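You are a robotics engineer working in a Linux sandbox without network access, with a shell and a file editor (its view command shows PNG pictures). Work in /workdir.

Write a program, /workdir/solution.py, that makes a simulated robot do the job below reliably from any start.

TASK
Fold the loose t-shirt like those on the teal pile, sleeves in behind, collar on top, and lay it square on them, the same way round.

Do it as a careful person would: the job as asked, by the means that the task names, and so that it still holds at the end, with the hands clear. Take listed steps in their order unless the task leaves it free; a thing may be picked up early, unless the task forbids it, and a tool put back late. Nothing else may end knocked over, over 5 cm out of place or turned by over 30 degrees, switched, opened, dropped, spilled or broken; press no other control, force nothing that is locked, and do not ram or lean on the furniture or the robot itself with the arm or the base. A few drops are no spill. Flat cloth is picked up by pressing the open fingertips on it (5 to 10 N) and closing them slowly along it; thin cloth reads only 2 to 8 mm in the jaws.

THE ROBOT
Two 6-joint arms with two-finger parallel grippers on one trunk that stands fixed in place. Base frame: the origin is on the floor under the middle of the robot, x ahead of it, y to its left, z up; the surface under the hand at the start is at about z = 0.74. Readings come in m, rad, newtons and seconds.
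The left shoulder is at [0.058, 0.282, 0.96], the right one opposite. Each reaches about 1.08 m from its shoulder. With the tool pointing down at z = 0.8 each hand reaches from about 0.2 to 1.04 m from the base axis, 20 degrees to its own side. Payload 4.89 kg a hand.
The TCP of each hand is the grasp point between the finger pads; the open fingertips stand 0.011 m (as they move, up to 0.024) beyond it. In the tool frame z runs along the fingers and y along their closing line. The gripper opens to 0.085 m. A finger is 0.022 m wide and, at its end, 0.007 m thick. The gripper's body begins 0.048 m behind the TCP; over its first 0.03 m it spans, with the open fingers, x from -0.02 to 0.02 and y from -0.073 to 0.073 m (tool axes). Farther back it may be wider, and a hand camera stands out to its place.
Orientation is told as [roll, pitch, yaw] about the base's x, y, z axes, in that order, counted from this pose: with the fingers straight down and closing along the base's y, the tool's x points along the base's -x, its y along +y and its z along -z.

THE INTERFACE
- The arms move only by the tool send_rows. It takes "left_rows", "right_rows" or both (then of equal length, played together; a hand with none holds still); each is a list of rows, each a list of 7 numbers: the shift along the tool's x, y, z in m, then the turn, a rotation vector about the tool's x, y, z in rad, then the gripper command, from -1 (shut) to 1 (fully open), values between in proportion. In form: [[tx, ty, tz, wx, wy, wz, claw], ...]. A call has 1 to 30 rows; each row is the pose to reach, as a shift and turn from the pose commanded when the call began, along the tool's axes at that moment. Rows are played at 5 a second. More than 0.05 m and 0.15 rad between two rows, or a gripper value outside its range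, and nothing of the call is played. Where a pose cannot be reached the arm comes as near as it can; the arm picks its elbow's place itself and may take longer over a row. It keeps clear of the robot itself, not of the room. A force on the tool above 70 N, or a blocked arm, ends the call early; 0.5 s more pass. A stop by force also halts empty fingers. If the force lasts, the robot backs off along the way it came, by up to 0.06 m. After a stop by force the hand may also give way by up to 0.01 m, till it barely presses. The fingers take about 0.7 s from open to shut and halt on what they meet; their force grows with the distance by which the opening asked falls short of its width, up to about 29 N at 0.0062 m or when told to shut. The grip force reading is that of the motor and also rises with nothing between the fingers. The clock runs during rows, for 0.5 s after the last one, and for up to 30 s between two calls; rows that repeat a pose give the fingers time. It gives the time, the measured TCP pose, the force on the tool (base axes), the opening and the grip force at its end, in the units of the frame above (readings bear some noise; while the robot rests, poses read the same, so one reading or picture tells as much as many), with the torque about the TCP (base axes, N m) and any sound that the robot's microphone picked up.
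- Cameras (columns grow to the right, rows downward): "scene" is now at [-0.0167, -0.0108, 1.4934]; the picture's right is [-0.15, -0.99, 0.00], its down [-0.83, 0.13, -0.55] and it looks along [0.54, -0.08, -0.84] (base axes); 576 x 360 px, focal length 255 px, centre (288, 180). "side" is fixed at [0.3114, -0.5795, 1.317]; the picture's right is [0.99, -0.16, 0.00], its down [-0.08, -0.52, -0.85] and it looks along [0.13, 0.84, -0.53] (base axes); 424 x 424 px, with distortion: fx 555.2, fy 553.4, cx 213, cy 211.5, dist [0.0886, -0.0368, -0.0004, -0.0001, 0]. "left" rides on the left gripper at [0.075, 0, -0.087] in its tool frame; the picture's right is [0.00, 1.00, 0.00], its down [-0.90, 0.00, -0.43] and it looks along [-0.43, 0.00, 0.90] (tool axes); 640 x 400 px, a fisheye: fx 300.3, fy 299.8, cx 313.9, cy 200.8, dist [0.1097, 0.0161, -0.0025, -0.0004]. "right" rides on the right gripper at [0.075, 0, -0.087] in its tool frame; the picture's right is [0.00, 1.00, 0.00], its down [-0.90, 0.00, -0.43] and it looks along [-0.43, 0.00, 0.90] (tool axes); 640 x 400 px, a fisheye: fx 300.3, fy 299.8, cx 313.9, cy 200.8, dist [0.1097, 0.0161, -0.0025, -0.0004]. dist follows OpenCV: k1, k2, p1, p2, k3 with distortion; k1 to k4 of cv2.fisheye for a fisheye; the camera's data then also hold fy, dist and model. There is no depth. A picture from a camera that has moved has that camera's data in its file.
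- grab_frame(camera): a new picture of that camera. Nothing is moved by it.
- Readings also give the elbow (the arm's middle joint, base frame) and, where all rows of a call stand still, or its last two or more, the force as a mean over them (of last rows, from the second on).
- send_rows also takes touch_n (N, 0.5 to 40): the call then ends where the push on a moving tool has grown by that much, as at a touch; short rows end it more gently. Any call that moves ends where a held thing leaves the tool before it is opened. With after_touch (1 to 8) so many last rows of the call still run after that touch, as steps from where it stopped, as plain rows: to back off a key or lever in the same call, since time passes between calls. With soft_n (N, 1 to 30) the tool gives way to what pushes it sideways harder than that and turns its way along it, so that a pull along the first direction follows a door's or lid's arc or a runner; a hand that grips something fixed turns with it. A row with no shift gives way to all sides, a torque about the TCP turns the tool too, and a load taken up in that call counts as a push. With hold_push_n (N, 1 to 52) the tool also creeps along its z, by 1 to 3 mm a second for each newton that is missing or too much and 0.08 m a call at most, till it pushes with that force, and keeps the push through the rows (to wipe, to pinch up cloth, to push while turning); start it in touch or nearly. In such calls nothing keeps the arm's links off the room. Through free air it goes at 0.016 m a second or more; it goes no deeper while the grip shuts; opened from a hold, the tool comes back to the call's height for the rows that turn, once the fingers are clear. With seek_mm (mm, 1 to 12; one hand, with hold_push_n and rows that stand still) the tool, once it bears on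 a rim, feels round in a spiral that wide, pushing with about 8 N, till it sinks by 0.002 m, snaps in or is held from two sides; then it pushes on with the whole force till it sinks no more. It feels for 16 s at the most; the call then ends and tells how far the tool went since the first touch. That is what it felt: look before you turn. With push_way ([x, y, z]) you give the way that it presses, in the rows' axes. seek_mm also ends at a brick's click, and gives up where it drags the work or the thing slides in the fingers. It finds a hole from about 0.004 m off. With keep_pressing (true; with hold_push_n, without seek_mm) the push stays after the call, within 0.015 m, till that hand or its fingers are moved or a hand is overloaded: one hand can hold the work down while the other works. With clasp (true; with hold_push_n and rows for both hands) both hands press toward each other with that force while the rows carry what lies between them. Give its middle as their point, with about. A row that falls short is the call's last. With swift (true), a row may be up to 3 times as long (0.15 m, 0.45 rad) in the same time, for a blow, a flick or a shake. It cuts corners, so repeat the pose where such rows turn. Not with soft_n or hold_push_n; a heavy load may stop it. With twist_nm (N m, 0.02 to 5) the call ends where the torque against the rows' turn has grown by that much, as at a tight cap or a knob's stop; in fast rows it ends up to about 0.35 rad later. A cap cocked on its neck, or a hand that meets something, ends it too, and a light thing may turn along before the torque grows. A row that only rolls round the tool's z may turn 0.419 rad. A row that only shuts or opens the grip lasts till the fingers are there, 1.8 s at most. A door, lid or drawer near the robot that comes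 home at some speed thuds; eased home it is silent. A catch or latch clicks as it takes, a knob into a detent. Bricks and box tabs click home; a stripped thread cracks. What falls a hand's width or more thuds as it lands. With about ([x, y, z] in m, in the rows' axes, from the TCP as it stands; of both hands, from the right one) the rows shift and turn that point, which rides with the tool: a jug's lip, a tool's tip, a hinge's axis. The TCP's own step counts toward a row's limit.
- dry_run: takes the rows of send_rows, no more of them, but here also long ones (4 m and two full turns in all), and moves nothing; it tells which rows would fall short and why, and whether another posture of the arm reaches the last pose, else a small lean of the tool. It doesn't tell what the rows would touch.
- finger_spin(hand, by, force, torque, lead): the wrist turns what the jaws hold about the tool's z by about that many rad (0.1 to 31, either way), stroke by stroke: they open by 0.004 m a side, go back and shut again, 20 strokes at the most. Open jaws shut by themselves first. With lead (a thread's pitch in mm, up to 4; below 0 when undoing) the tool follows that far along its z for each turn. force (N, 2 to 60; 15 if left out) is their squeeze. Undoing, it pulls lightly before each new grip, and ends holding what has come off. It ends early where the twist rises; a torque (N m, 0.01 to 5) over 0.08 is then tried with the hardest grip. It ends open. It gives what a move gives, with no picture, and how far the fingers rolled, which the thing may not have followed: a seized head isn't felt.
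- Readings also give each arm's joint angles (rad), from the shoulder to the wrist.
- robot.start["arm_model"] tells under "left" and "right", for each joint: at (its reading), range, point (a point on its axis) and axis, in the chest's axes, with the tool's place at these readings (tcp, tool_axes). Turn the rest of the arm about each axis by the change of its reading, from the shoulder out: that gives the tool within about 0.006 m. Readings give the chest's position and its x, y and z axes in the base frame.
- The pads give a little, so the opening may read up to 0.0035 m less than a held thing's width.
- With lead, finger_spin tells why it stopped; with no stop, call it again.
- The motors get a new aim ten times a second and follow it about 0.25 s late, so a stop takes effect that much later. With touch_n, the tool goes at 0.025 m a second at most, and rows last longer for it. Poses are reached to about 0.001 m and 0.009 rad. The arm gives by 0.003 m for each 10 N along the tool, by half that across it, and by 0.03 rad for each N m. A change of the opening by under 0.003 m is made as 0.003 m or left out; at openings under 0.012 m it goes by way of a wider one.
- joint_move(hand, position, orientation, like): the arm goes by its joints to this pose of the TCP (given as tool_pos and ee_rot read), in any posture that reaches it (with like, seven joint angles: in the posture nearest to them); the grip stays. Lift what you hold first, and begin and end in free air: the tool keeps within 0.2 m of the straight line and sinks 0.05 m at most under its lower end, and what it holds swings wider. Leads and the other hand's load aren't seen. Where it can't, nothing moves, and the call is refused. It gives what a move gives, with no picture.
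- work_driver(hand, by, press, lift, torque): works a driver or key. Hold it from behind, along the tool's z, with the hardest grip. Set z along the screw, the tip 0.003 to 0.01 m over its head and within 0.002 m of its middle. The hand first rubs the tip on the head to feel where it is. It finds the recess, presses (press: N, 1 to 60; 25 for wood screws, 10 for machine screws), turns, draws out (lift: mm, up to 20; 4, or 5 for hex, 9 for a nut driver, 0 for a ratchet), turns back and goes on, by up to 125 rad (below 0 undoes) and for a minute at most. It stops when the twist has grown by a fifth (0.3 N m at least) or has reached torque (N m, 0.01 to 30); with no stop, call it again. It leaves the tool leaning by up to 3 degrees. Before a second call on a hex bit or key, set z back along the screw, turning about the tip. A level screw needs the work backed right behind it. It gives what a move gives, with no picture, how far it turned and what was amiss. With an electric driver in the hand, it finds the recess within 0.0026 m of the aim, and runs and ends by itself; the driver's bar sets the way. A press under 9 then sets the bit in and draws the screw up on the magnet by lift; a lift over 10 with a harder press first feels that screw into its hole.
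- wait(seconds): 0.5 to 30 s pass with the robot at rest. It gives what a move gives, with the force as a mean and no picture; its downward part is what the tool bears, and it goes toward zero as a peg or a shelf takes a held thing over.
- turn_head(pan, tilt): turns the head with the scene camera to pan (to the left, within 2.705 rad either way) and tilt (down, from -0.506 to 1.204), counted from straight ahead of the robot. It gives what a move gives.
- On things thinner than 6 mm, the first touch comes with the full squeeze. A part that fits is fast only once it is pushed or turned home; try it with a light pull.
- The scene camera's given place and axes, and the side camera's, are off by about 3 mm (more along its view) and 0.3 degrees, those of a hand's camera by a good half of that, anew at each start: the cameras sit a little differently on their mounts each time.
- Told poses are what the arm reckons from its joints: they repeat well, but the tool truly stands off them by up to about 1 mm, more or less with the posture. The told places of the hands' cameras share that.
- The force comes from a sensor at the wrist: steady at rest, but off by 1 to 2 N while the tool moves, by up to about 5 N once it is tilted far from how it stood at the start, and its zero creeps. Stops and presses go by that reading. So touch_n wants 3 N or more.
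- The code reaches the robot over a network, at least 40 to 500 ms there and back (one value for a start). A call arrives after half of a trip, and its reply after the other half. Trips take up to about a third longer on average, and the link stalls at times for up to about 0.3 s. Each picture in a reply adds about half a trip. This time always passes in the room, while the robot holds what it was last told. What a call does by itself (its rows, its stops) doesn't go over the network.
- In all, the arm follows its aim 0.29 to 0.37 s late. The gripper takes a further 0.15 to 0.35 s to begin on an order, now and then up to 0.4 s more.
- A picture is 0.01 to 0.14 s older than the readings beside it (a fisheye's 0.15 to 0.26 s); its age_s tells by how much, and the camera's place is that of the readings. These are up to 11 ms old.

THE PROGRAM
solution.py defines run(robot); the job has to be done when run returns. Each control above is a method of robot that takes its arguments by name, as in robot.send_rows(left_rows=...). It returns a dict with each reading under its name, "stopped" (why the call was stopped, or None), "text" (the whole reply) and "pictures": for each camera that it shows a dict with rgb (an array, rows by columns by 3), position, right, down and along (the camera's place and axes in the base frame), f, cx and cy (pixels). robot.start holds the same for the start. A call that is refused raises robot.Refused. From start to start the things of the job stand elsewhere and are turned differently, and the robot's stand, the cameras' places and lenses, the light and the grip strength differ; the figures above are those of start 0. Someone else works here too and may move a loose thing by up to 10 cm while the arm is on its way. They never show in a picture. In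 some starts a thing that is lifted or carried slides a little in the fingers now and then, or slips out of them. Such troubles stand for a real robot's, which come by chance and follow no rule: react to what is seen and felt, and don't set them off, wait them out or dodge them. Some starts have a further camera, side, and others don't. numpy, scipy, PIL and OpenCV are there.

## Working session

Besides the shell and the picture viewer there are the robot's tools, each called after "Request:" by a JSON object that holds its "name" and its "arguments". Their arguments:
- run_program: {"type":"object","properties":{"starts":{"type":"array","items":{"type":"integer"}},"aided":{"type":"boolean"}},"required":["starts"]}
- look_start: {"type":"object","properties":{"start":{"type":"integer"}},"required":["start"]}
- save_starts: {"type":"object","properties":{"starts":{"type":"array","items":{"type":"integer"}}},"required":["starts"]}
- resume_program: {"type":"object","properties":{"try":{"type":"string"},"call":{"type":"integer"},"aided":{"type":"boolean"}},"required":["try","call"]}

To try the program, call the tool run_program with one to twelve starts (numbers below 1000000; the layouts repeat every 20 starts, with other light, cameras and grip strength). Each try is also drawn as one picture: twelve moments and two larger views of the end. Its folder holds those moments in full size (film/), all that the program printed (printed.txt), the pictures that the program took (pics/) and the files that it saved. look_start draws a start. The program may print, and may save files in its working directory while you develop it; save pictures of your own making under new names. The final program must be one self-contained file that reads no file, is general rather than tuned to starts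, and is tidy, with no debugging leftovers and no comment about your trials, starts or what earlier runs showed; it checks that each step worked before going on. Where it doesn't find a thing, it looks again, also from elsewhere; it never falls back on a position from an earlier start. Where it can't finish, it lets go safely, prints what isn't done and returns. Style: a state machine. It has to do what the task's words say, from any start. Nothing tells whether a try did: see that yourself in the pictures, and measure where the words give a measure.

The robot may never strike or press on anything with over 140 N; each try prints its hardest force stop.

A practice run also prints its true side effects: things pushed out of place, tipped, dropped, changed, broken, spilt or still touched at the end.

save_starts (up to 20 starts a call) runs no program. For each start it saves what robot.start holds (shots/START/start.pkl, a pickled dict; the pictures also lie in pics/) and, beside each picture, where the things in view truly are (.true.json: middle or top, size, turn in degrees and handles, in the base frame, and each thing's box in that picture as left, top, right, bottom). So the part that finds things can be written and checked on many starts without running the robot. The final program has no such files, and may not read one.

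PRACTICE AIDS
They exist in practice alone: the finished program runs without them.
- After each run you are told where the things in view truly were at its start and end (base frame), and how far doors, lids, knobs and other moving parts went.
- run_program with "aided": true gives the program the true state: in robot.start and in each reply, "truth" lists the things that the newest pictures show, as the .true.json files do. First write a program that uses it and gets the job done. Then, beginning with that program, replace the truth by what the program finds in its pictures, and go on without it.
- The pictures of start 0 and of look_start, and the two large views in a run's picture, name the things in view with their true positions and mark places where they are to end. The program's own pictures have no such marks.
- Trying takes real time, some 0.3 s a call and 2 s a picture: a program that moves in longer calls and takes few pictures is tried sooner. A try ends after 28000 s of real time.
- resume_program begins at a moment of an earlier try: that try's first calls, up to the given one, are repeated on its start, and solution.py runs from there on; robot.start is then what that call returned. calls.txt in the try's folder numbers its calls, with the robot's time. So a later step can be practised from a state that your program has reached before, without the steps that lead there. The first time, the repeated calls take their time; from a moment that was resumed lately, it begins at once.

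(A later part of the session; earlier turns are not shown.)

View /workdir/pics/m0.png

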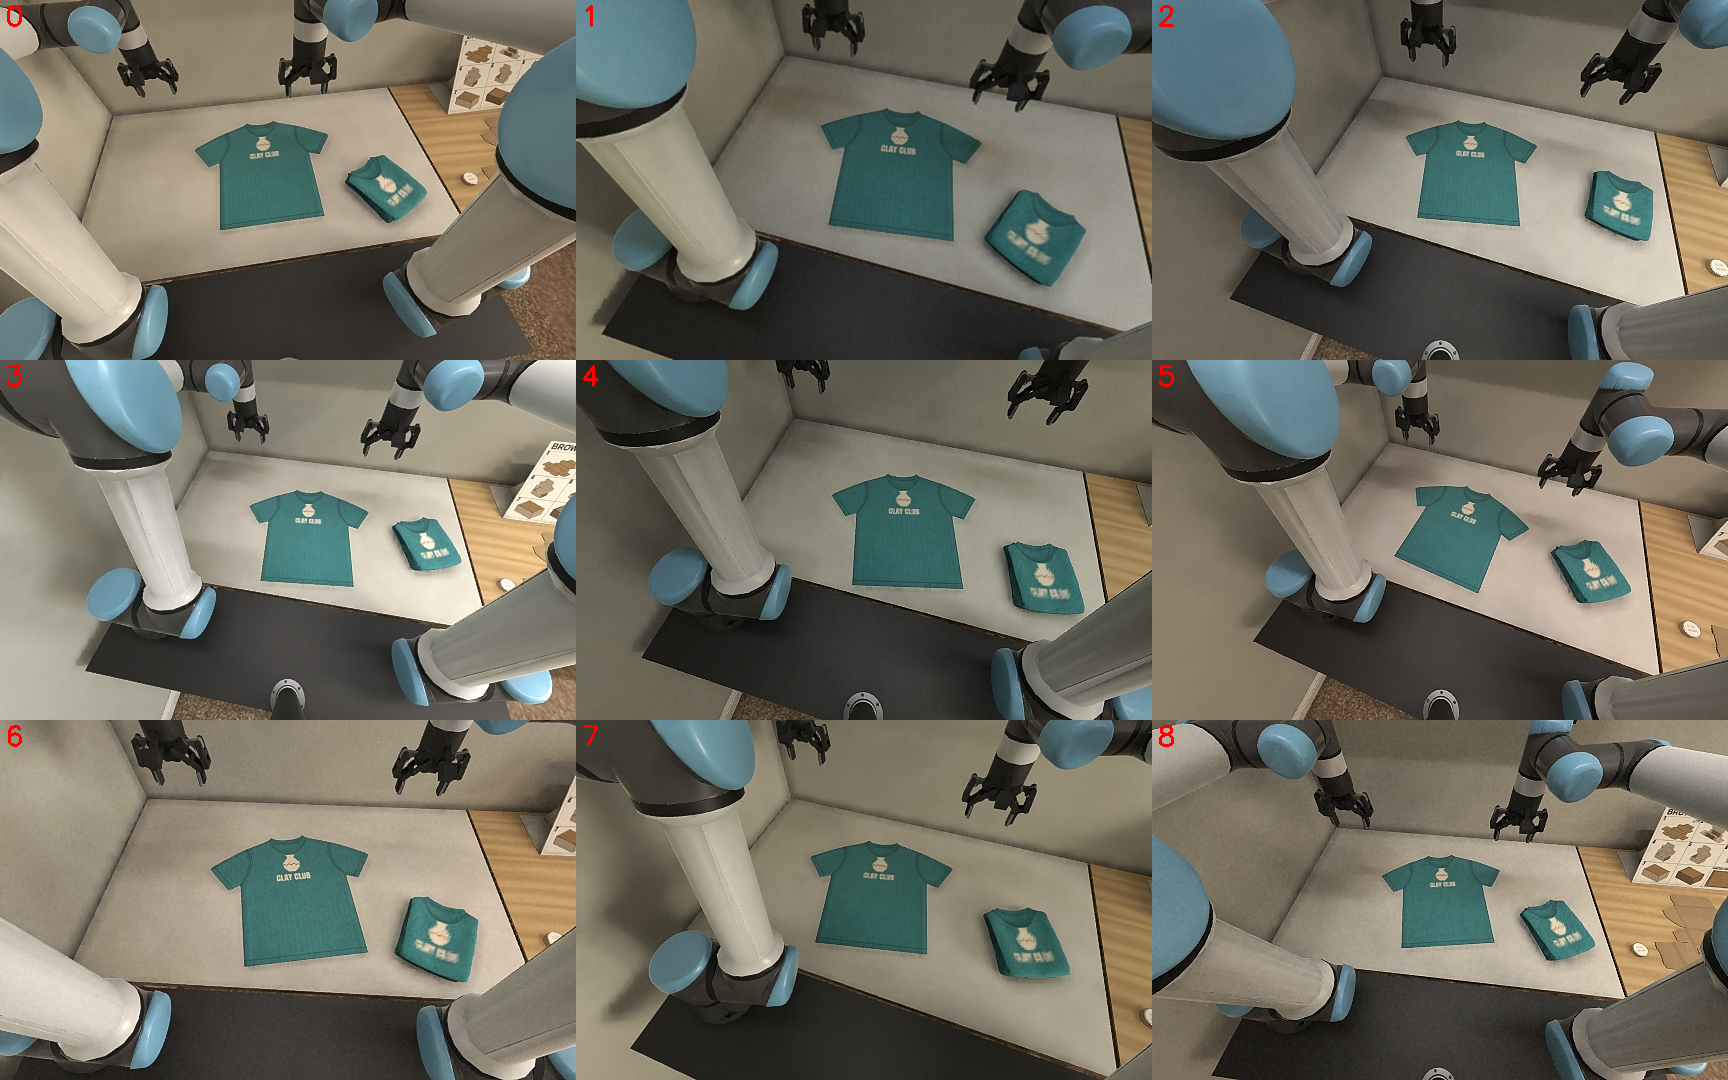

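View /workdir/pics/m9.png

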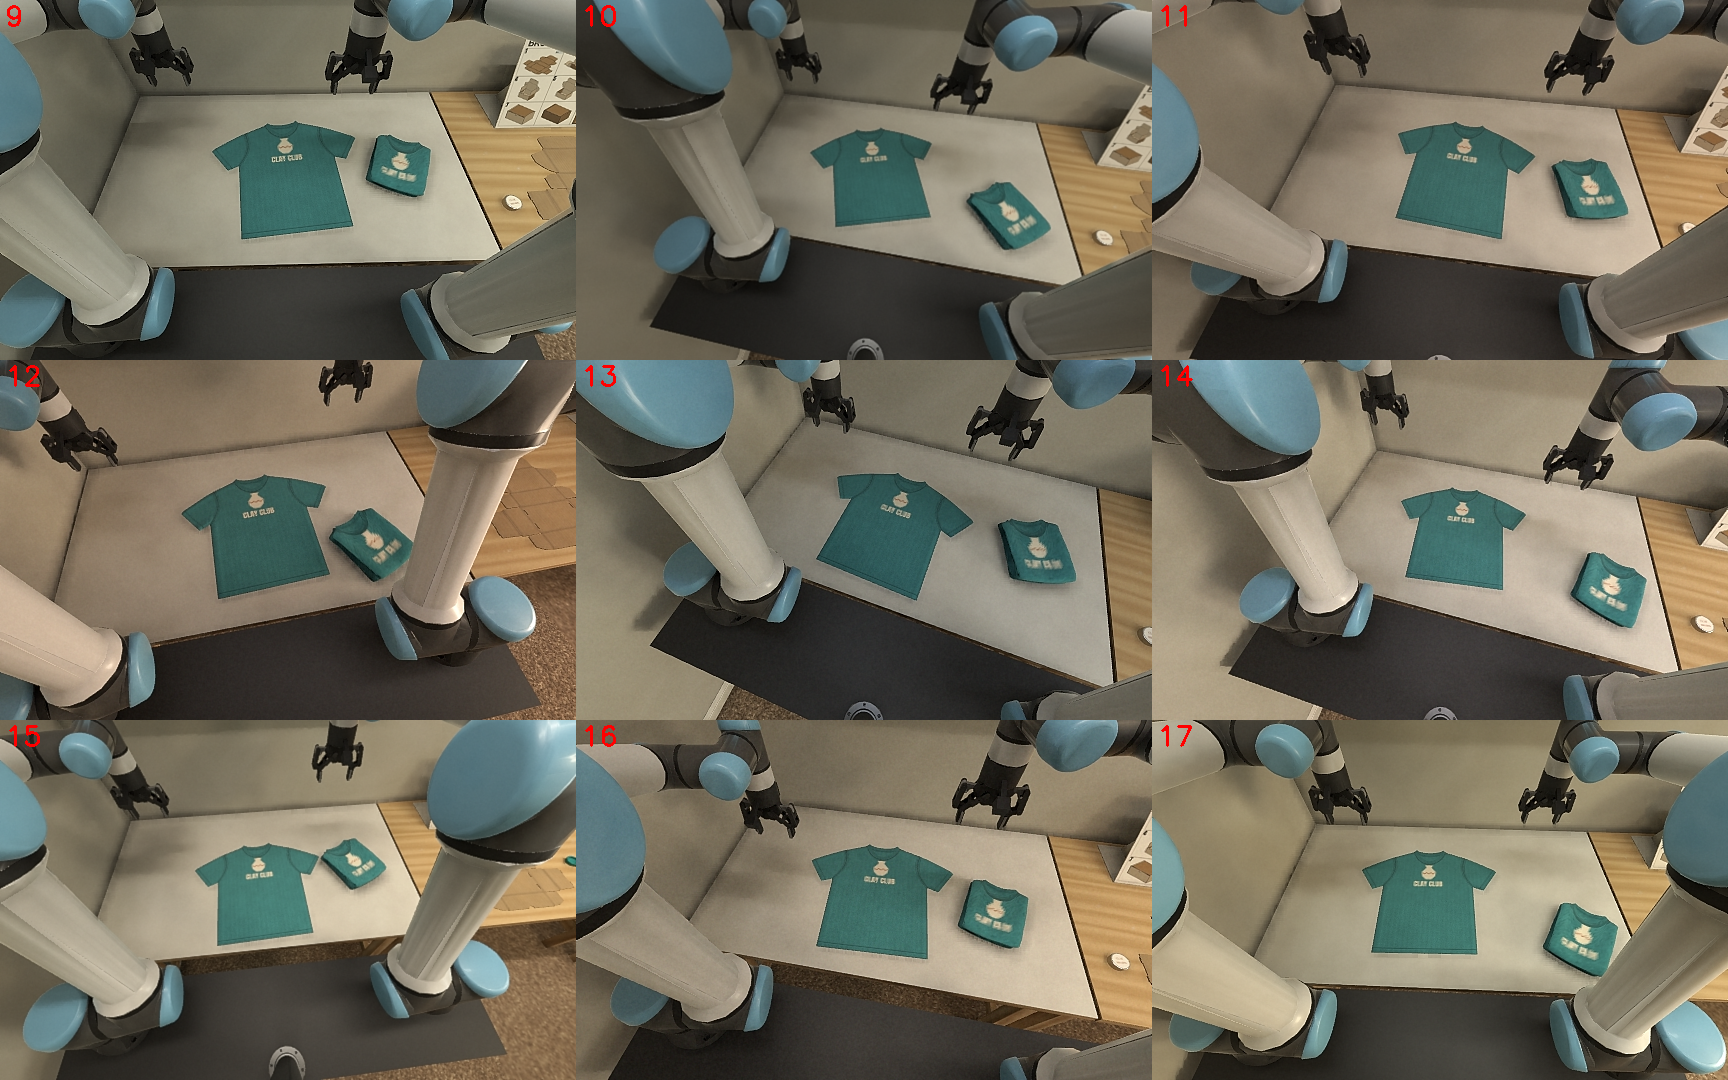

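View /workdir/pics/m18.png

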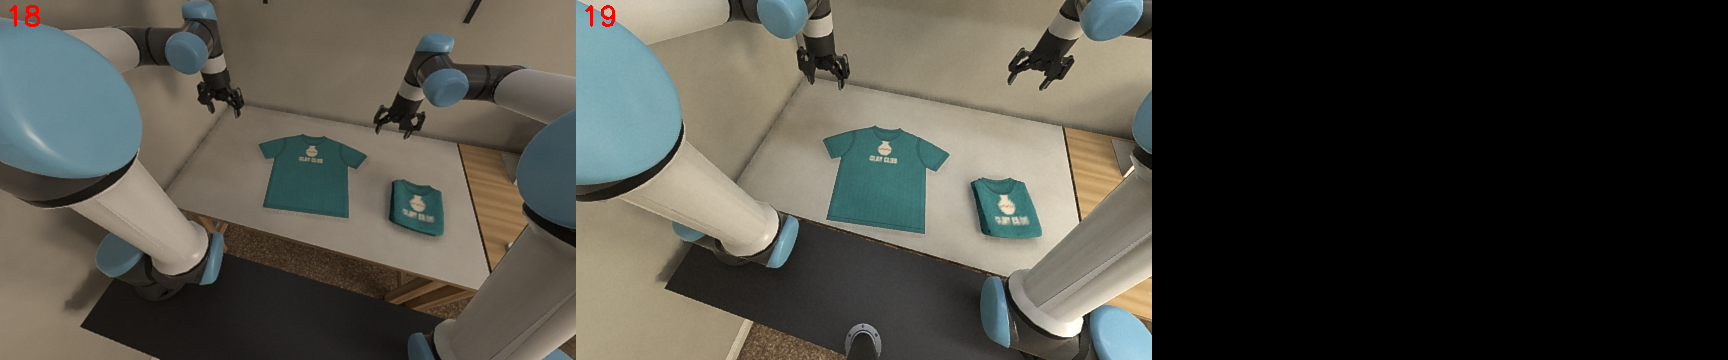

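```bash
mkdir -p /workdir/dev; cd /workdir; cat > dev/cam.py <<'EOF'
import numpy as np, cv2
def project(pic, pts):
    pts=np.asarray(pts,float)
    d=pts-np.asarray(pic['position'])
    x=d@np.asarray(pic['right']); y=d@np.asarray(pic['down']); z=d@np.asarray(pic['along'])
    fy=pic.get('fy',pic['f']); model=pic.get('model')
    ok=z>0.01
    z=np.maximum(z,0.01)
    a,b=x/z,y/z
    if model=='fisheye':
        k=pic['dist']; r=np.maximum(np.hypot(a,b),1e-9); t=np.arctan(r)
        s=t*(1+k[0]*t**2+k[1]*t**4+k[2]*t**6+k[3]*t**8)/r
        a,b=a*s,b*s
    elif 'dist' in pic:
        k1,k2,p1,p2,k3=pic['dist']; r2=a*a+b*b
        ok&=r2<1
        s=1+k1*r2+k2*r2**2+k3*r2**3
        a,b=a*s+2*p1*a*b+p2*(r2+2*a*a), b*s+p1*(r2+2*b*b)+2*p2*a*b
    u=np.where(ok,pic['f']*a+pic['cx'],-1e4); v=np.where(ok,fy*b+pic['cy'],-1e4)
    return np.stack([u,v],-1)
def ortho(pic,z,x0=0.1,x1=1.0,y0=-0.7,y1=0.7,res=0.001,off=0.0):
    xs=np.arange(x1,x0,-res); ys=np.arange(y1,y0,-res)
    X,Y=np.meshgrid(xs,ys,indexing='ij')
    uv=(project(pic,np.stack([X,Y,np.full_like(X,z)],-1))-off).astype(np.float32)
    return cv2.remap(pic['rgb'],uv[...,0],uv[...,1],cv2.INTER_CUBIC)
EOF
python3 -c "
import sys;sys.path.insert(0,'dev')
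from cam import *
import pickle,json
out=[]
for i in (6,1):
    s=pickle.load(open(f'shots/{i}/start.pkl','rb'))
    o=ortho(s['pictures']['scene'],0.742)
    for t in json.load(open(f'shots/{i}/pics/000_scene.true.json'))['things']:
        if 'corners' in t:
            for c in t['corners']+[t['neck'],t['centre']]: cv2.circle(o,(int((0.7-c[1])*1000),int((1-c[0])*1000)),3,(255,0,0),-1)
    o2=ortho(s['pictures']['scene'],0.781)
    for t in json.load(open(f'shots/{i}/pics/000_scene.true.json'))['things']:
        if 'size' in t:
            a=np.radians(t['yaw']);R=np.array([[np.cos(a),-np.sin(a)],[np.sin(a),np.cos(a)]])
            P=np.array([[1,1],[1,-1],[-1,-1],[-1,1]])*np.array(t['size'][:2])/2@R.T+t['centre'][:2]
            cv2.polylines(o2,[np.int32(np.c_[(0.7-P[:,1])*1000,(1-P[:,0])*1000])],True,(255,0,0))
    out.append(np.hstack([o,o2[:,900:]]))
cv2.imwrite('pics/o.png',np.vstack(out)[...,::-1])
"
```

```text
(no output)
```

View /workdir/pics/o.png

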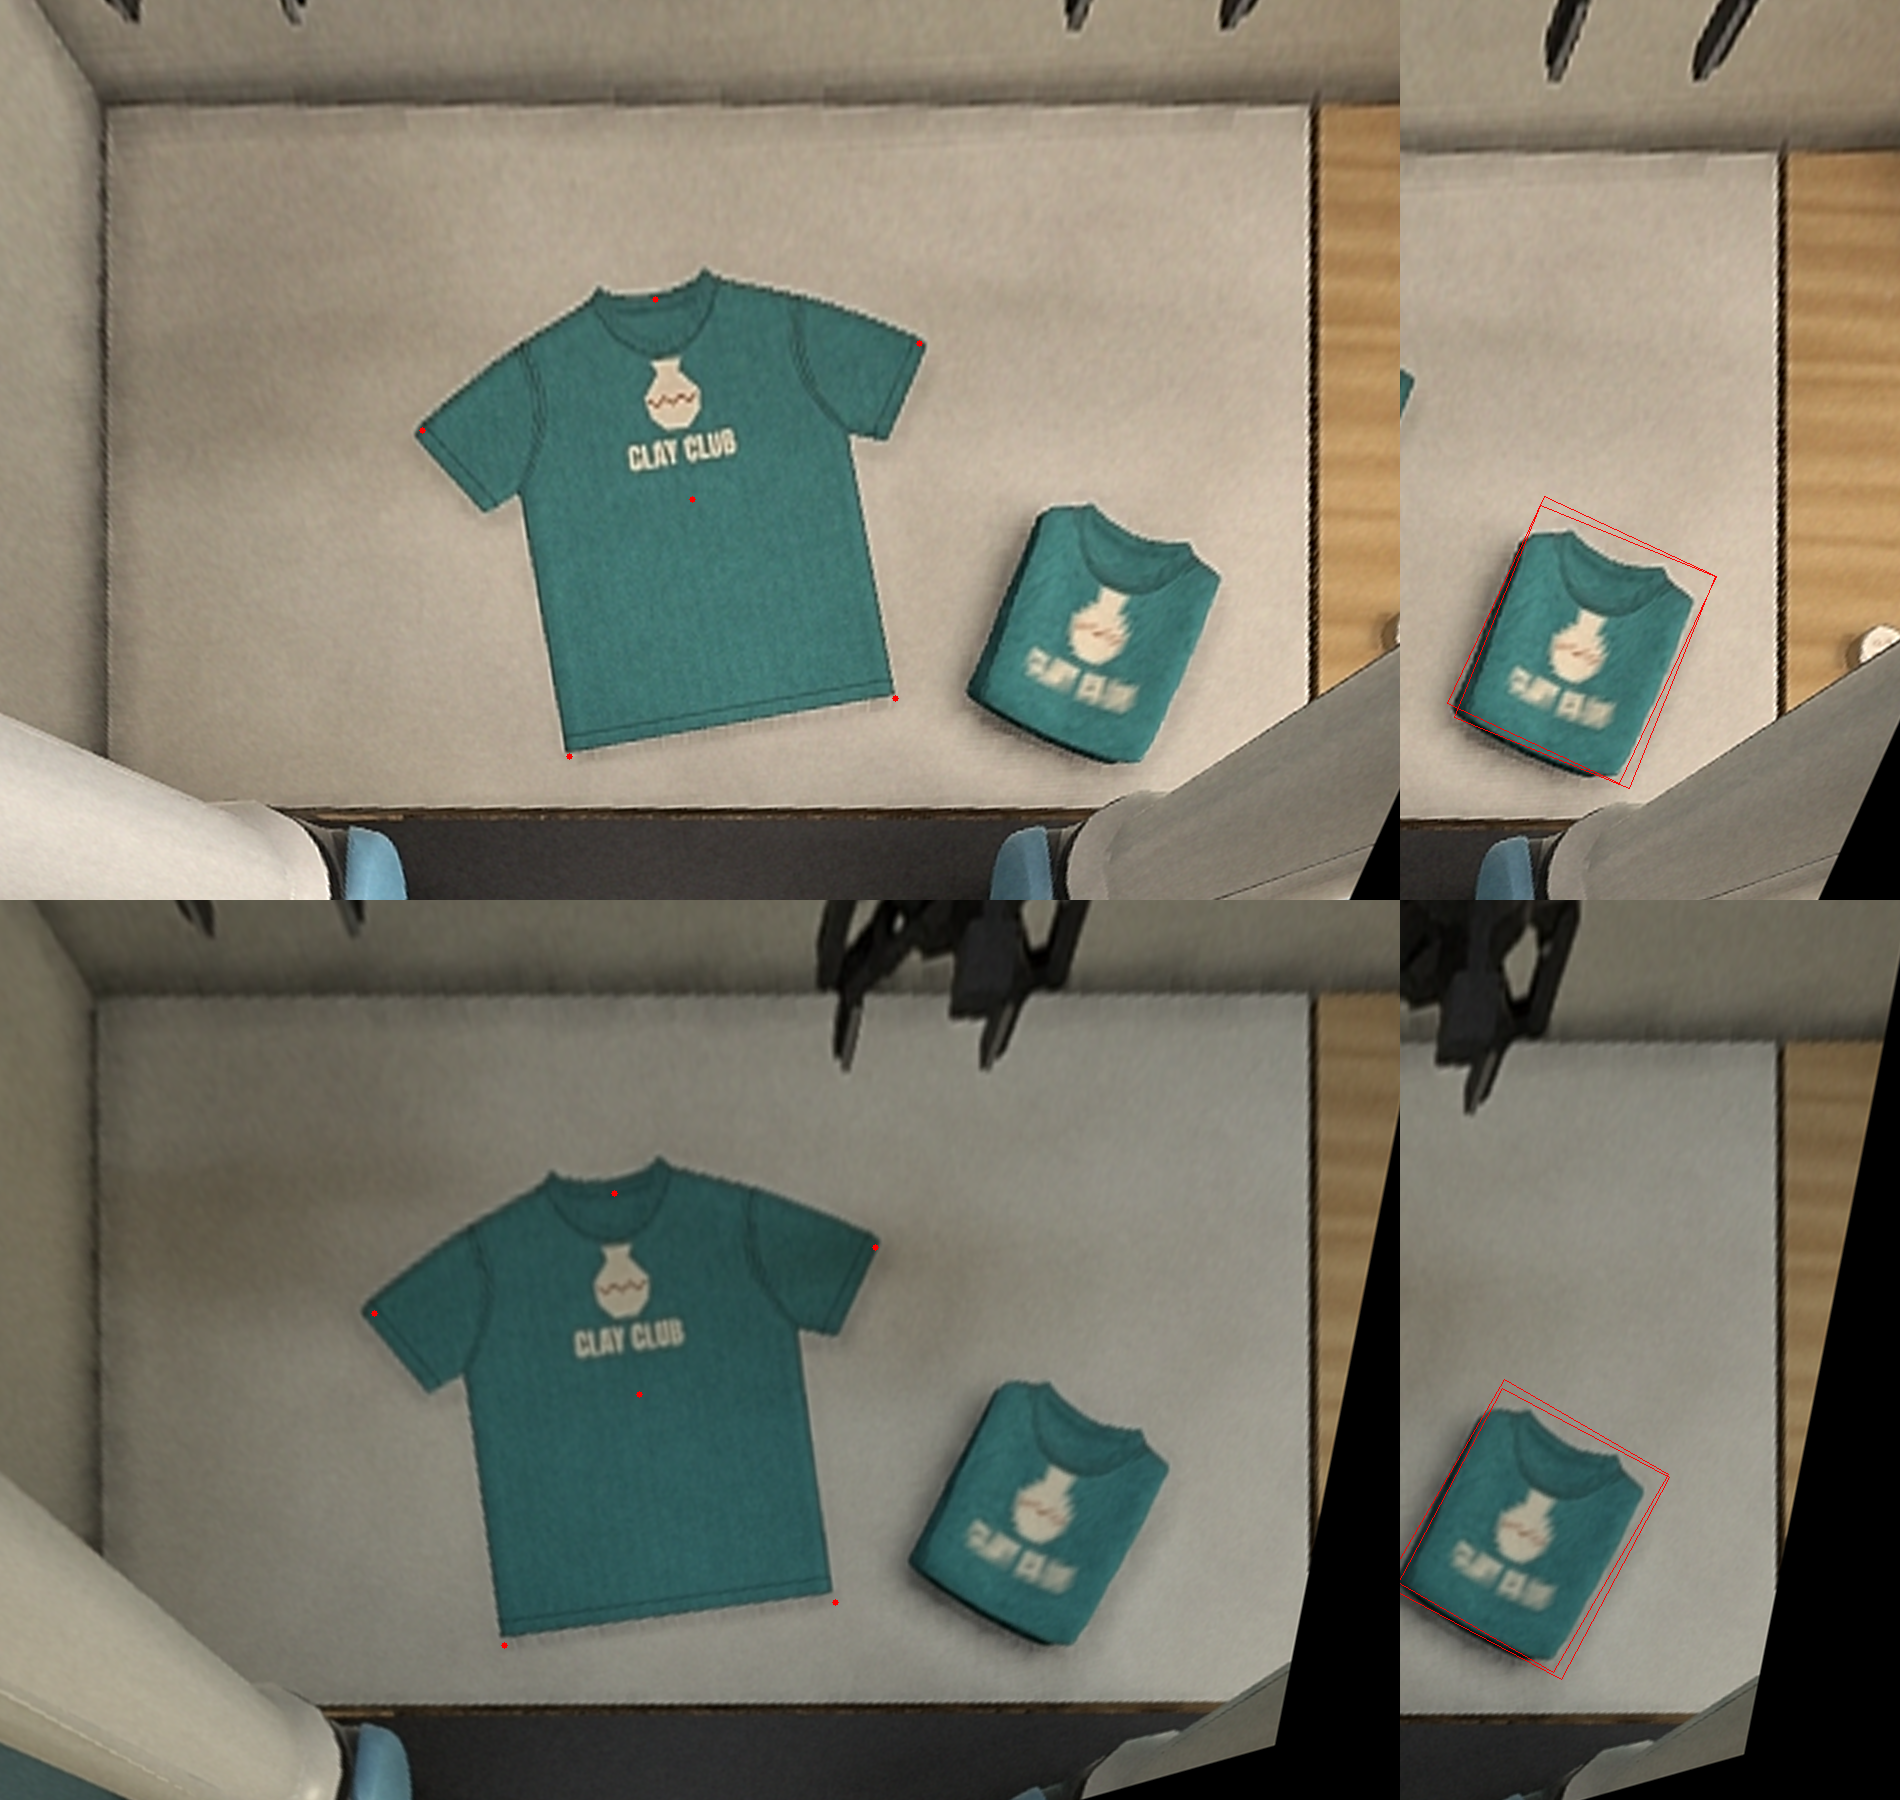

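```bash
cd /workdir; cat > dev/lib.py <<'EOF'
import time, pickle
from scipy.spatial.transform import Rotation as Rot
R0=np.diag([-1.,1.,-1.])
HANDS=('left','right')
def rot_of(rpy): return Rot.from_euler('xyz',rpy)*Rot.from_matrix(R0)
def down(yaw): return rot_of([0,0,yaw])
def claw(w): return float(np.clip(w/0.085*2-1,-1,1))
class Bot:
    def __init__(s,robot):
        s.r=robot; s.last=robot.start; s.n=0
        s.g={h:(robot.start[h+'_grip_width'] if robot.start[h+'_grip_width']>0.015 else 0.) for h in HANDS}
        s.t0=time.time()
    def pose(s,h): return np.array(s.last[h+'_tool_pos'],float), rot_of(s.last[h+'_ee_rot'])
    def log(s,tag):
        L=s.last
        print(f"{tag:14s} t={L['time']:.1f} wall={time.time()-s.t0:.0f}",*[f"| {h[0]} {np.round(L[h+'_tool_pos'],4)} F{np.round(L[h+'_ft_force'],1)} w={L[h+'_grip_width']:.4f} gf={L[h+'_grip_force']}" for h in HANDS], L['stopped'] or '',flush=True)
    def play(s,tracks,tag='',**kw):
        n=max(len(t) for t in tracks.values())
        for a in range(0,n,30):
            args={}
            for h,t in tracks.items():
                t=t+[t[-1]]*(n-len(t))
                p0,r0=s.pose(h); inv=r0.inv()
                args[h+'_rows']=[[*map(float,inv.apply(p-p0)),*map(float,(inv*r).as_rotvec()),claw(g)] for p,r,g in t[a:a+30]]
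                s.g[h]=t[min(a+29,n-1)][2]
            s.last=s.r.send_rows(**args,**kw); s.log(tag)
            if s.last['stopped']: break
        return s.last
    def path(s,ways,step=0.035,turn=0.12,tag='',**kw):
        """ways: hand -> list of (pos, rot, grip), equal lengths; None keeps."""
        cur={h:(*s.pose(h),s.g[h]) for h in ways}; tr={h:[] for h in ways}
        for i in range(len(next(iter(ways.values())))):
            nx={h:tuple(c if v is None else v for c,v in zip(cur[h],ways[h][i])) for h in ways}
            n=1
            for h in ways:
                n=max(n,int(np.ceil(np.linalg.norm(nx[h][0]-cur[h][0])/step)),int(np.ceil((cur[h][1].inv()*nx[h][1]).magnitude()/turn)))
            for h in ways:
                rv=(cur[h][1].inv()*nx[h][1]).as_rotvec()
                for k in range(1,n+1):
                    u=k/n
                    tr[h].append((cur[h][0]+(np.asarray(nx[h][0])-cur[h][0])*u,cur[h][1]*Rot.from_rotvec(rv*u),cur[h][2]+(nx[h][2]-cur[h][2])*u))
            cur=nx
        return s.play(tr,tag,**kw)
    def still(s,grips,tag='',**kw):
        args={h+'_rows':[[0,0,0,0,0,0,claw(g)] for g in gs] for h,gs in grips.items()}
        for h,gs in grips.items(): s.g[h]=gs[-1]
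        s.last=s.r.send_rows(**args,**kw); s.log(tag); return s.last
    def snap(s,*cams):
        out={}
        for c in cams:
            r=s.r.grab_frame(camera=c); out[c]=r['pictures'][c]
            if 'truth' in r: print('   truth',[t for t in (r['truth']['things'] if isinstance(r['truth'],dict) else r['truth']) if 'folded' not in t['name']])
        s.log('snap '+','.join(cams))
        return out
def P(xy,z): return np.array([xy[0],xy[1],z])
EOF
cat > dev/e1.py <<'EOF'
def run(robot):
    b=Bot(robot)
    T=robot.start['truth']; T=T['things'] if isinstance(T,dict) else T
    sh=[t for t in T if t['name']=='teal t-shirt'][0]
    neck=np.array(sh['neck'][:2]); c=np.array(sh['centre'][:2]); u=(neck-c)/np.linalg.norm(neck-c); v=np.array([-u[1],u[0]])
    hem=neck-0.432*u; yaw=np.arctan2(u[1],u[0]); Z=0.74
    sg={'left':1,'right':-1}
    W=0.045
    g={h:hem+0.03*u+sg[h]*0.145*v for h in HANDS}
    b.path({h:[(P(g[h],Z+0.12),down(yaw-sg[h]*np.pi/2),W),(P(g[h],Z+0.032),None,None)] for h in HANDS},step=0.045,turn=0.14,tag='approach')
    print(b.last['text'], list(b.last['pictures']))
    b.still({h:[W]*5 for h in HANDS},tag='press',hold_push_n=7)
    print(b.last['text'])
    b.snap('left')
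    b.still({h:list(np.linspace(W,0,12))+[0]*3 for h in HANDS},tag='close',hold_push_n=7)
    print(b.last['text'])
    b.path({h:[(P(g[h],Z+0.10),None,None)] for h in HANDS},step=0.02,tag='lift')
    b.snap('left','scene')
    b.path({h:[(P(g[h]+0.08*u,Z+0.3),None,None),(P(g[h]+0.05*u,Z+0.50),None,None),(P(g[h]-0.02*u,Z+0.50),None,None)] for h in HANDS},step=0.03,tag='hang')
    b.snap('side','scene')
    b.path({h:[(P(g[h]+0.0*u,Z+0.46),None,None),(P(g[h]+0.45*u,Z+0.04),None,None)] for h in HANDS},step=0.03,tag='lay')
    b.snap('side','scene')
    b.still({h:[0.02,0.04,0.05,0.05] for h in HANDS},tag='open')
    b.path({h:[(P(g[h]+0.47*u,Z+0.1),None,None),(P(g[h]+0.45*u+sg[h]*0.08*v,Z+0.3),None,None)] for h in HANDS},step=0.045,tag='up')
    b.snap('side','scene','left')
EOF
cat dev/cam.py dev/lib.py dev/e1.py > solution.py
```

```text
(no output)
```

Request:
{"name": "run_program", "arguments": {"starts": [0], "aided": true}}

```text
start 0: the program ran to its end; ended at 36 s after 18 calls; force stops 1, the hardest at 70 N; side effects: none; picture: runs/003_start0/film.png
truly, at the start (base frame, m): teal t-shirt middle [0.539, -0.014, 0.742], its own corners (two of the hem, then the upper outer ends) [[0.309, 0.154, 0.742], [0.306, -0.179, 0.742], [0.652, -0.267, 0.743], [0.656, 0.237, 0.743]], the middle of its top edge [0.742, -0.015, 0.742], 100% lying open; folded teal t-shirt middle [0.374, -0.401, 0.771], turned -61.0 degrees; folded teal t-shirt middle [0.376, -0.393, 0.75], turned -63.0 degrees
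truly, at the end (base frame, m): teal t-shirt middle [0.62, -0.021, 0.744], its own corners (two of the hem, then the upper outer ends) [[0.779, 0.145, 0.753], [0.783, -0.178, 0.751], [0.508, -0.26, 0.749], [0.483, 0.167, 0.742]], the middle of its top edge [0.421, -0.021, 0.742], 91% lying open
.778, 0.152, 0.751], [0.776, -0.178, 0.745], [0.508, -0.26, 0.749], [0.483, 0.167, 0.742]], 'lies_open': 0.86, 'neck': [0.421, -0.021, 0.742]}]
   truth [{'name': 'teal t-shirt', 'centre': [0.619, -0.021, 0.745], 'corners': [[0.485, 0.179, 0.745], [0.516, -0.269, 0.747], [0.789, -0.184, 0.752], [0.789, 0.151, 0.754]], 'top_z': 0.775, 'own_corners': [[0.778, 0.152, 0.751], [0.776, -0.178, 0.745], [0.508, -0.26, 0.749], [0.483, 0.167, 0.742]], 'lies_open': 0.86, 'neck': [0.421, -0.021, 0.742]}]
snap side,scene t=27.4 wall=141 | l [0.7901 0.1306 0.7803] F[-0.7  0.5  0.2] w=0.0040 gf=18.0 | r [ 0.7883 -0.1613  0.7788] F[-0.1  0.7  0.3] w=0.0036 gf=29.0 
open           t=31.8 wall=153 | l [0.7905 0.1302 0.7798] F[-1.6  0.8  0. ] w=0.0500 gf=0.1 | r [ 0.7884 -0.1615  0.7789] F[-0.1  0.2  0.5] w=0.0496 gf=0.0 
up             t=34.5 wall=156 | l [0.7902 0.2055 1.0315] F[-0.8  0.7  0.7] w=0.0500 gf=0.1 | r [ 0.7875 -0.2358  1.0316] F[0.7 0.8 0.3] w=0.0496 gf=0.0 stopped in row 7 (left hand): the force on the tool passed its limit at 70 N (the readings are from after the stop); the commanded pose is now the measured one
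   truth [{'name': 'teal t-shirt', 'centre': [0.62, -0.021, 0.744], 'corners': [[0.485, 0.179, 0.745], [0.516, -0.269, 0.747], [0.814, -0.18, 0.753], [0.809, 0.145, 0.752]], 'top_z': 0.77, 'own_corners': [[0.779, 0.145, 0.753], [0.783, -0.178, 0.751], [0.508, -0.26, 0.749], [0.483, 0.167, 0.742]], 'lies_open': 0.91, 'neck': [0.421, -0.021, 0.742]}]
   truth [{'name': 'teal t-shirt', 'centre': [0.62, -0.021, 0.744], 'corners': [[0.485, 0.179, 0.745], [0.516, -0.269, 0.747], [0.814, -0.18, 0.753], [0.809, 0.145, 0.752]], 'top_z': 0.77, 'own_corners': [[0.779, 0.145, 0.753], [0.783, -0.178, 0.751], [0.508, -0.26, 0.749], [0.483, 0.167, 0.742]], 'lies_open': 0.91, 'neck': [0.421, -0.021, 0.742]}]
   truth [{'name': 'teal t-shirt', 'centre': [0.62, -0.021, 0.744], 'corners': [[0.485, 0.179, 0.745], [0.516, -0.269, 0.747], [0.814, -0.18, 0.753], [0.809, 0.145, 0.752]], 'top_z': 0.77, 'own_corners': [[0.779, 0.145, 0.753], [0.783, -0.178, 0.751], [0.508, -0.26, 0.749], [0.483, 0.167, 0.742]], 'lies_open': 0.91, 'neck': [0.421, -0.021, 0.742]}]
snap side,scene,left t=34.5 wall=160 | l [0.7902 0.2055 1.0315] F[-0.8  0.7  0.7] w=0.0500 gf=0.1 | r [ 0.7875 -0.2358  1.0316] F[0.7 0.8 0.3] w=0.0496 gf=0.0 stopped in row 7 (left hand): the force on the tool passed its limit at 70 N (the readings are from after the stop); the commanded pose is now the measured one
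```

```bash
cd /workdir; grep -v truth runs/003_start0/printed.txt | cut -c1-260; ls runs/003_start0 runs/003_start0/*/; cat runs/003_start0/calls.txt | cut -c1-200
```

```text
approach       t=3.7 wall=3 | l [0.3404 0.1315 0.773 ] F[0.5 1.  0.6] w=0.0456 gf=0.1 | r [ 0.3391 -0.1575  0.7722] F[-0.3  0.   1.1] w=0.0456 gf=0.1 
time: 3.7
left_tool_pos: [0.3404, 0.1315, 0.773]
left_ee_rot: [-0.004, -0.002, -1.576]
left_ft_force: [0.5, 1.0, 0.6]
left_wrist_torque: [-0.11, 0.07, 0.0]
left_grip_width: 0.0456
left_grip_force: 0.1
left_joint angles: [0.457, 0.267, 0.0, 2.435, 2.7, 1.567, -1.119]
left_elbow: [0.158, 0.3641, 1.3701]
right_tool_pos: [0.3391, -0.1575, 0.7722]
right_ee_rot: [0.002, 0.0, 1.566]
right_ft_force: [-0.3, 0.0, 1.1]
right_wrist_torque: [-0.01, -0.07, 0.01]
right_grip_width: 0.0456
right_grip_force: 0.1
right_joint angles: [0.398, 0.239, 0.0, 2.485, 2.724, 1.571, -1.169]
right_elbow: [0.15, -0.3749, 1.373]
left joints allow a turn about the tool's z of: [1.92, -4.189]
right joints allow a turn about the tool's z of: [4.189, -1.745]
chest position: [-0.0002, -0.0002, 0.9599]
chest axes: [[1.0, 0.0, -0.0001], [0.0, 1.0, 0.0], [0.0001, 0.0, 1.0]]
head pan, tilt: [-0.154, 0.991] []
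press          t=5.8 wall=11 | l [0.3407 0.132  0.7637] F[-0.6  1.7  8.2] w=0.0460 gf=1.4 | r [ 0.3396 -0.1574  0.7641] F[-0.8 -0.9  4.2] w=0.0456 gf=1.5 
time: 5.8
left_tool_pos: [0.3407, 0.132, 0.7637]
left_ee_rot: [-0.002, -0.003, -1.576]
left_ft_force: [-0.6, 1.7, 8.2]
left_mean force: [-0.17, 0.6, 2.82]
left_wrist_torque: [-0.08, 0.12, -0.02]
left_grip_width: 0.046
left_grip_force: 1.4
left_joint angles: [0.456, 0.298, 0.0, 2.438, 2.737, 1.567, -1.121]
left_elbow: [0.1691, 0.359, 1.366]
right_tool_pos: [0.3396, -0.1574, 0.7641]
right_ee_rot: [0.001, -0.002, 1.564]
right_ft_force: [-0.8, -0.9, 4.2]
right_mean force: [-0.52, 0.06, 1.27]
right_wrist_torque: [0.01, 0.0, 0.01]
right_grip_width: 0.0456
right_grip_force: 1.5
right_joint angles: [0.396, 0.269, 0.0, 2.489, 2.758, 1.569, -1.168]
right_elbow: [0.1611, -0.3699, 1.37]
left joints allow a turn about the tool's z of: [1.92, -4.189]
right joints allow a turn about the tool's z of: [4.189, -1.745]
chest position: [-0.0005, -0.0002, 0.9599]
chest axes: [[1.0, 0.0, 0.0002], [0.0, 1.0, 0.0], [-0.0002, 0.0, 1.0]]
head pan, tilt: [-0.154, 0.991]
snap left      t=5.8 wall=15 | l [0.3407 0.132  0.7637] F[-0.6  1.7  8.2] w=0.0460 gf=1.4 | r [ 0.3396 -0.1574  0.7641] F[-0.8 -0.9  4.2] w=0.0456 gf=1.5 
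close          t=12.9 wall=55 | l [0.3409 0.1315 0.7668] F[-0.7  0.2  4.2] w=0.0040 gf=17.9 | r [ 0.3396 -0.1577  0.7667] F[-1.8 -0.4 10.1] w=0.0036 gf=29.3 
time: 12.9
left_tool_pos: [0.3409, 0.1315, 0.7668]
left_ee_rot: [0.0, -0.002, -1.576]
left_ft_force: [-0.7, 0.2, 4.2]
left_mean force: [-0.92, 0.75, 7.71]
left_wrist_torque: [0.02, -0.05, -0.03]
left_grip_width: 0.004
left_grip_force: 17.9
left_joint angles: [0.457, 0.29, 0.0, 2.436, 2.728, 1.569, -1.117]
left_elbow: [0.1659, 0.36, 1.3671]
right_tool_pos: [0.3396, -0.1577, 0.7667]
right_ee_rot: [-0.002, -0.004, 1.564]
right_ft_force: [-1.8, -0.4, 10.1]
right_mean force: [-0.8, 0.29, 7.47]
right_wrist_torque: [-0.16, -0.01, -0.04]
right_grip_width: 0.0036
right_grip_force: 29.3
right_joint angles: [0.394, 0.26, 0.0, 2.492, 2.754, 1.567, -1.169]
right_elbow: [0.158, -0.3719, 1.3711]
left joints allow a turn about the tool's z of: [1.92, -4.189]
right joints allow a turn about the tool's z of: [4.189, -1.745]
chest position: [-0.0005, -0.0002, 0.9599]
chest axes: [[1.0, 0.0, 0.0002], [0.0, 1.0, 0.0], [-0.0002, 0.0, 1.0]]
head pan, tilt: [-0.154, 0.991]
lift           t=14.7 wall=67 | l [0.3402 0.1325 0.8369] F[-0.8  0.2 -0.7] w=0.0040 gf=17.7 | r [ 0.3385 -0.1575  0.837 ] F[-1.1  0.1 -1.1] w=0.0036 gf=29.0 
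snap left,scene t=14.7 wall=74 | l [0.3402 0.1325 0.8369] F[-0.8  0.2 -0.7] w=0.0040 gf=17.7 | r [ 0.3385 -0.1575  0.837 ] F[-1.1  0.1 -1.1] w=0.0036 gf=29.0 
hang           t=20.6 wall=98 | l [0.3211 0.1314 1.2404] F[-0.4  0.7 -0.1] w=0.0040 gf=17.9 | r [ 0.3208 -0.1569  1.241 ] F[ 0.3  0.  -0.9] w=0.0036 gf=29.1 
snap side,scene t=20.6 wall=104 | l [0.3211 0.1314 1.2404] F[-0.4  0.7 -0.1] w=0.0040 gf=17.9 | r [ 0.3208 -0.1569  1.241 ] F[ 0.3  0.  -0.9] w=0.0036 gf=29.1 
lay            t=27.4 wall=134 | l [0.7901 0.1306 0.7803] F[-0.7  0.5  0.2] w=0.0040 gf=18.0 | r [ 0.7883 -0.1613  0.7788] F[-0.1  0.7  0.3] w=0.0036 gf=29.0 
snap side,scene t=27.4 wall=141 | l [0.7901 0.1306 0.7803] F[-0.7  0.5  0.2] w=0.0040 gf=18.0 | r [ 0.7883 -0.1613  0.7788] F[-0.1  0.7  0.3] w=0.0036 gf=29.0 
open           t=31.8 wall=153 | l [0.7905 0.1302 0.7798] F[-1.6  0.8  0. ] w=0.0500 gf=0.1 | r [ 0.7884 -0.1615  0.7789] F[-0.1  0.2  0.5] w=0.0496 gf=0.0 
up             t=34.5 wall=156 | l [0.7902 0.2055 1.0315] F[-0.8  0.7  0.7] w=0.0500 gf=0.1 | r [ 0.7875 -0.2358  1.0316] F[0.7 0.8 0.3] w=0.0496 gf=0.0 stopped in row 7 (left hand): the force on the tool passed its limit at 70 N (the readings are from after t
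snap side,scene,left t=34.5 wall=160 | l [0.7902 0.2055 1.0315] F[-0.8  0.7  0.7] w=0.0500 gf=0.1 | r [ 0.7875 -0.2358  1.0316] F[0.7 0.8 0.3] w=0.0496 gf=0.0 stopped in row 7 (left hand): the force on the tool passed its limit at 70 N (the readings are from a
runs/003_start0:
calls.txt
film
film.png
pics
printed.txt
solution.py

runs/003_start0/film/:
00_0s.png
01_6s.png
02_13s.png
03_16s.png
04_21s.png
05_22s.png
06_22s.png
07_27s.png
08_28s.png
09_35s.png
10_36s.png
11_36s.png

runs/003_start0/pics/:
000_left.json
000_left.png
000_right.json
000_right.png
000_scene.json
000_scene.png
000_side.json
000_side.png
004_left.json
004_left.png
008_left.json
008_left.png
009_scene.json
009_scene.png
011_side.json
011_side.png
013_scene.json
013_scene.png
016_side.json
016_side.png
017_scene.json
017_scene.png
021_side.json
021_side.png
022_scene.json
022_scene.png
023_left.json
023_left.png
1 3.7 s send_rows
2 5.8 s send_rows
3 6.2 s grab_frame
4 12.9 s send_rows
5 14.7 s send_rows
6 15.1 s grab_frame
7 15.7 s grab_frame
8 20.6 s send_rows
9 20.9 s grab_frame
10 21.5 s grab_frame
11 27.4 s send_rows
12 27.8 s grab_frame
13 28.4 s grab_frame
14 31.8 s send_rows
15 34.5 s send_rows
16 34.9 s grab_frame
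17 35.5 s grab_frame
18 36.1 s grab_frame
```

View /workdir/runs/003_start0/film.png

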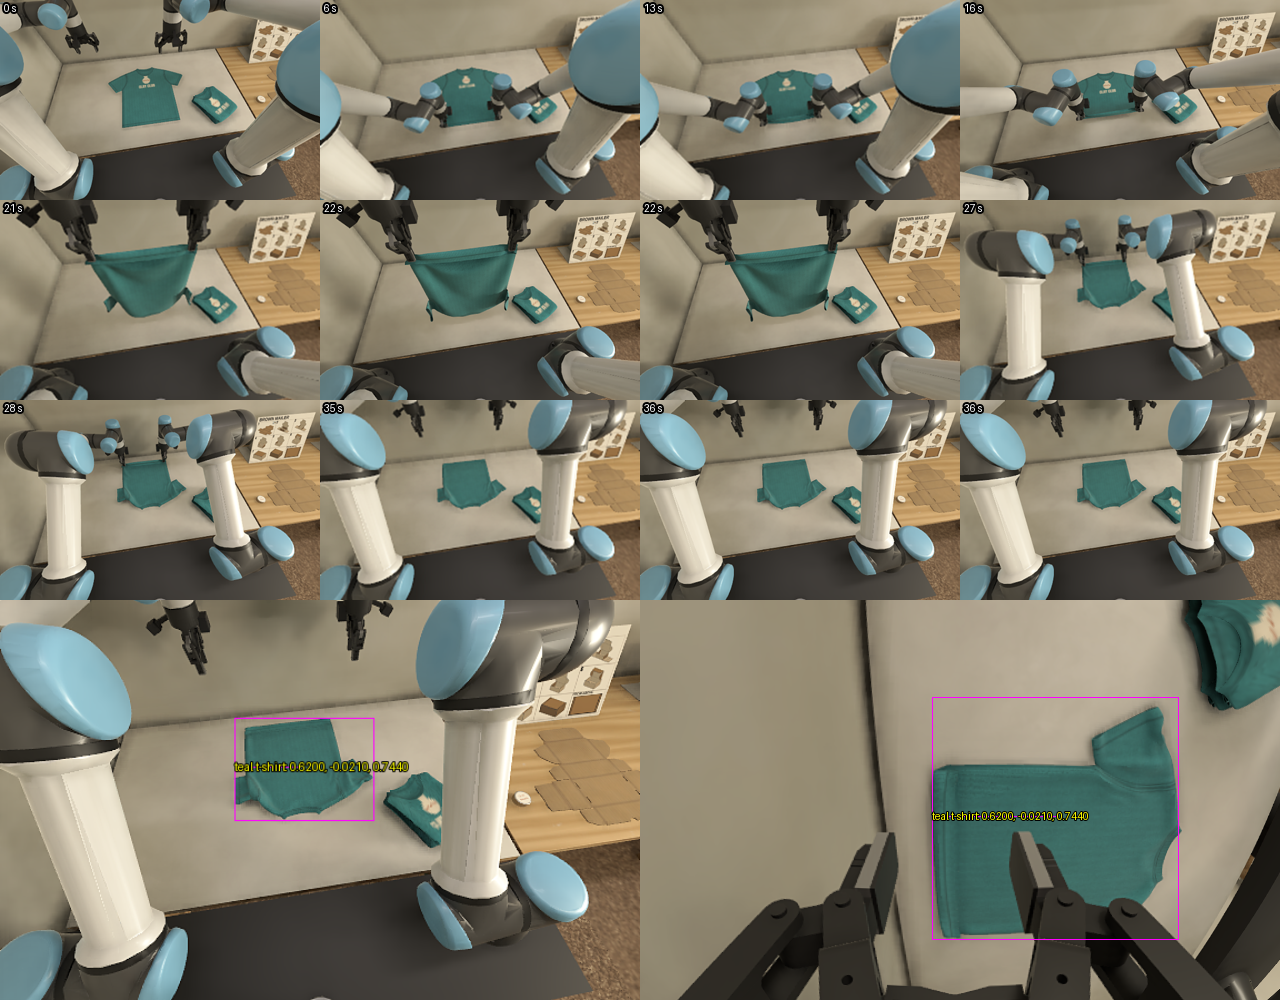

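```bash
cd /workdir; cat > dev/mont.py <<'EOF'
import sys,cv2,numpy as np
def mont(files,out,cols=3,w=640,h=400):
    ims=[]
    for f in files:
        im=cv2.imread(f) if isinstance(f,str) else f
        s=min(w/im.shape[1],h/im.shape[0]); im=cv2.resize(im,None,fx=s,fy=s,interpolation=cv2.INTER_AREA if s<1 else cv2.INTER_CUBIC)
        c=np.zeros((h,w,3),np.uint8); c[:im.shape[0],:im.shape[1]]=im[:h,:w]
        if isinstance(f,str): cv2.putText(c,'/'.join(f.split('/')[-3::2]),(4,16),0,0.5,(0,0,255),1)
        ims.append(c)
    while len(ims)%cols: ims.append(ims[0]*0)
    cv2.imwrite(out,np.vstack([np.hstack(ims[i:i+cols]) for i in range(0,len(ims),cols)]))
if __name__=='__main__':
    mont(sys.argv[2:],'pics/m.png',int(sys.argv[1]))
EOF
cd /workdir; p=runs/003_start0/pics; python3 dev/mont.py 3 $p/004_left.png $p/008_left.png $p/011_side.png $p/013_scene.png $p/016_side.png $p/021_side.png
cat > dev/e2.py <<'EOF'
def run(robot):
    b=Bot(robot)
    b.path({'left':[(np.array([0.4,0.3,1.0]),down(0),None)],'right':[(np.array([0.4,-0.3,1.0]),down(0),None)]},step=0.045)
    for pan,tilt in ((0,0.3),(0,-0.2),(0.8,0.3),(-0.8,0.3),(1.5,0.4),(-1.5,0.4)):
        r=robot.turn_head(pan=pan,tilt=tilt); print(list(r['pictures']))
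        if not r['pictures']: b.snap('scene')
EOF
cat dev/cam.py dev/lib.py dev/e2.py > solution.py
```

```text
(no output)
```

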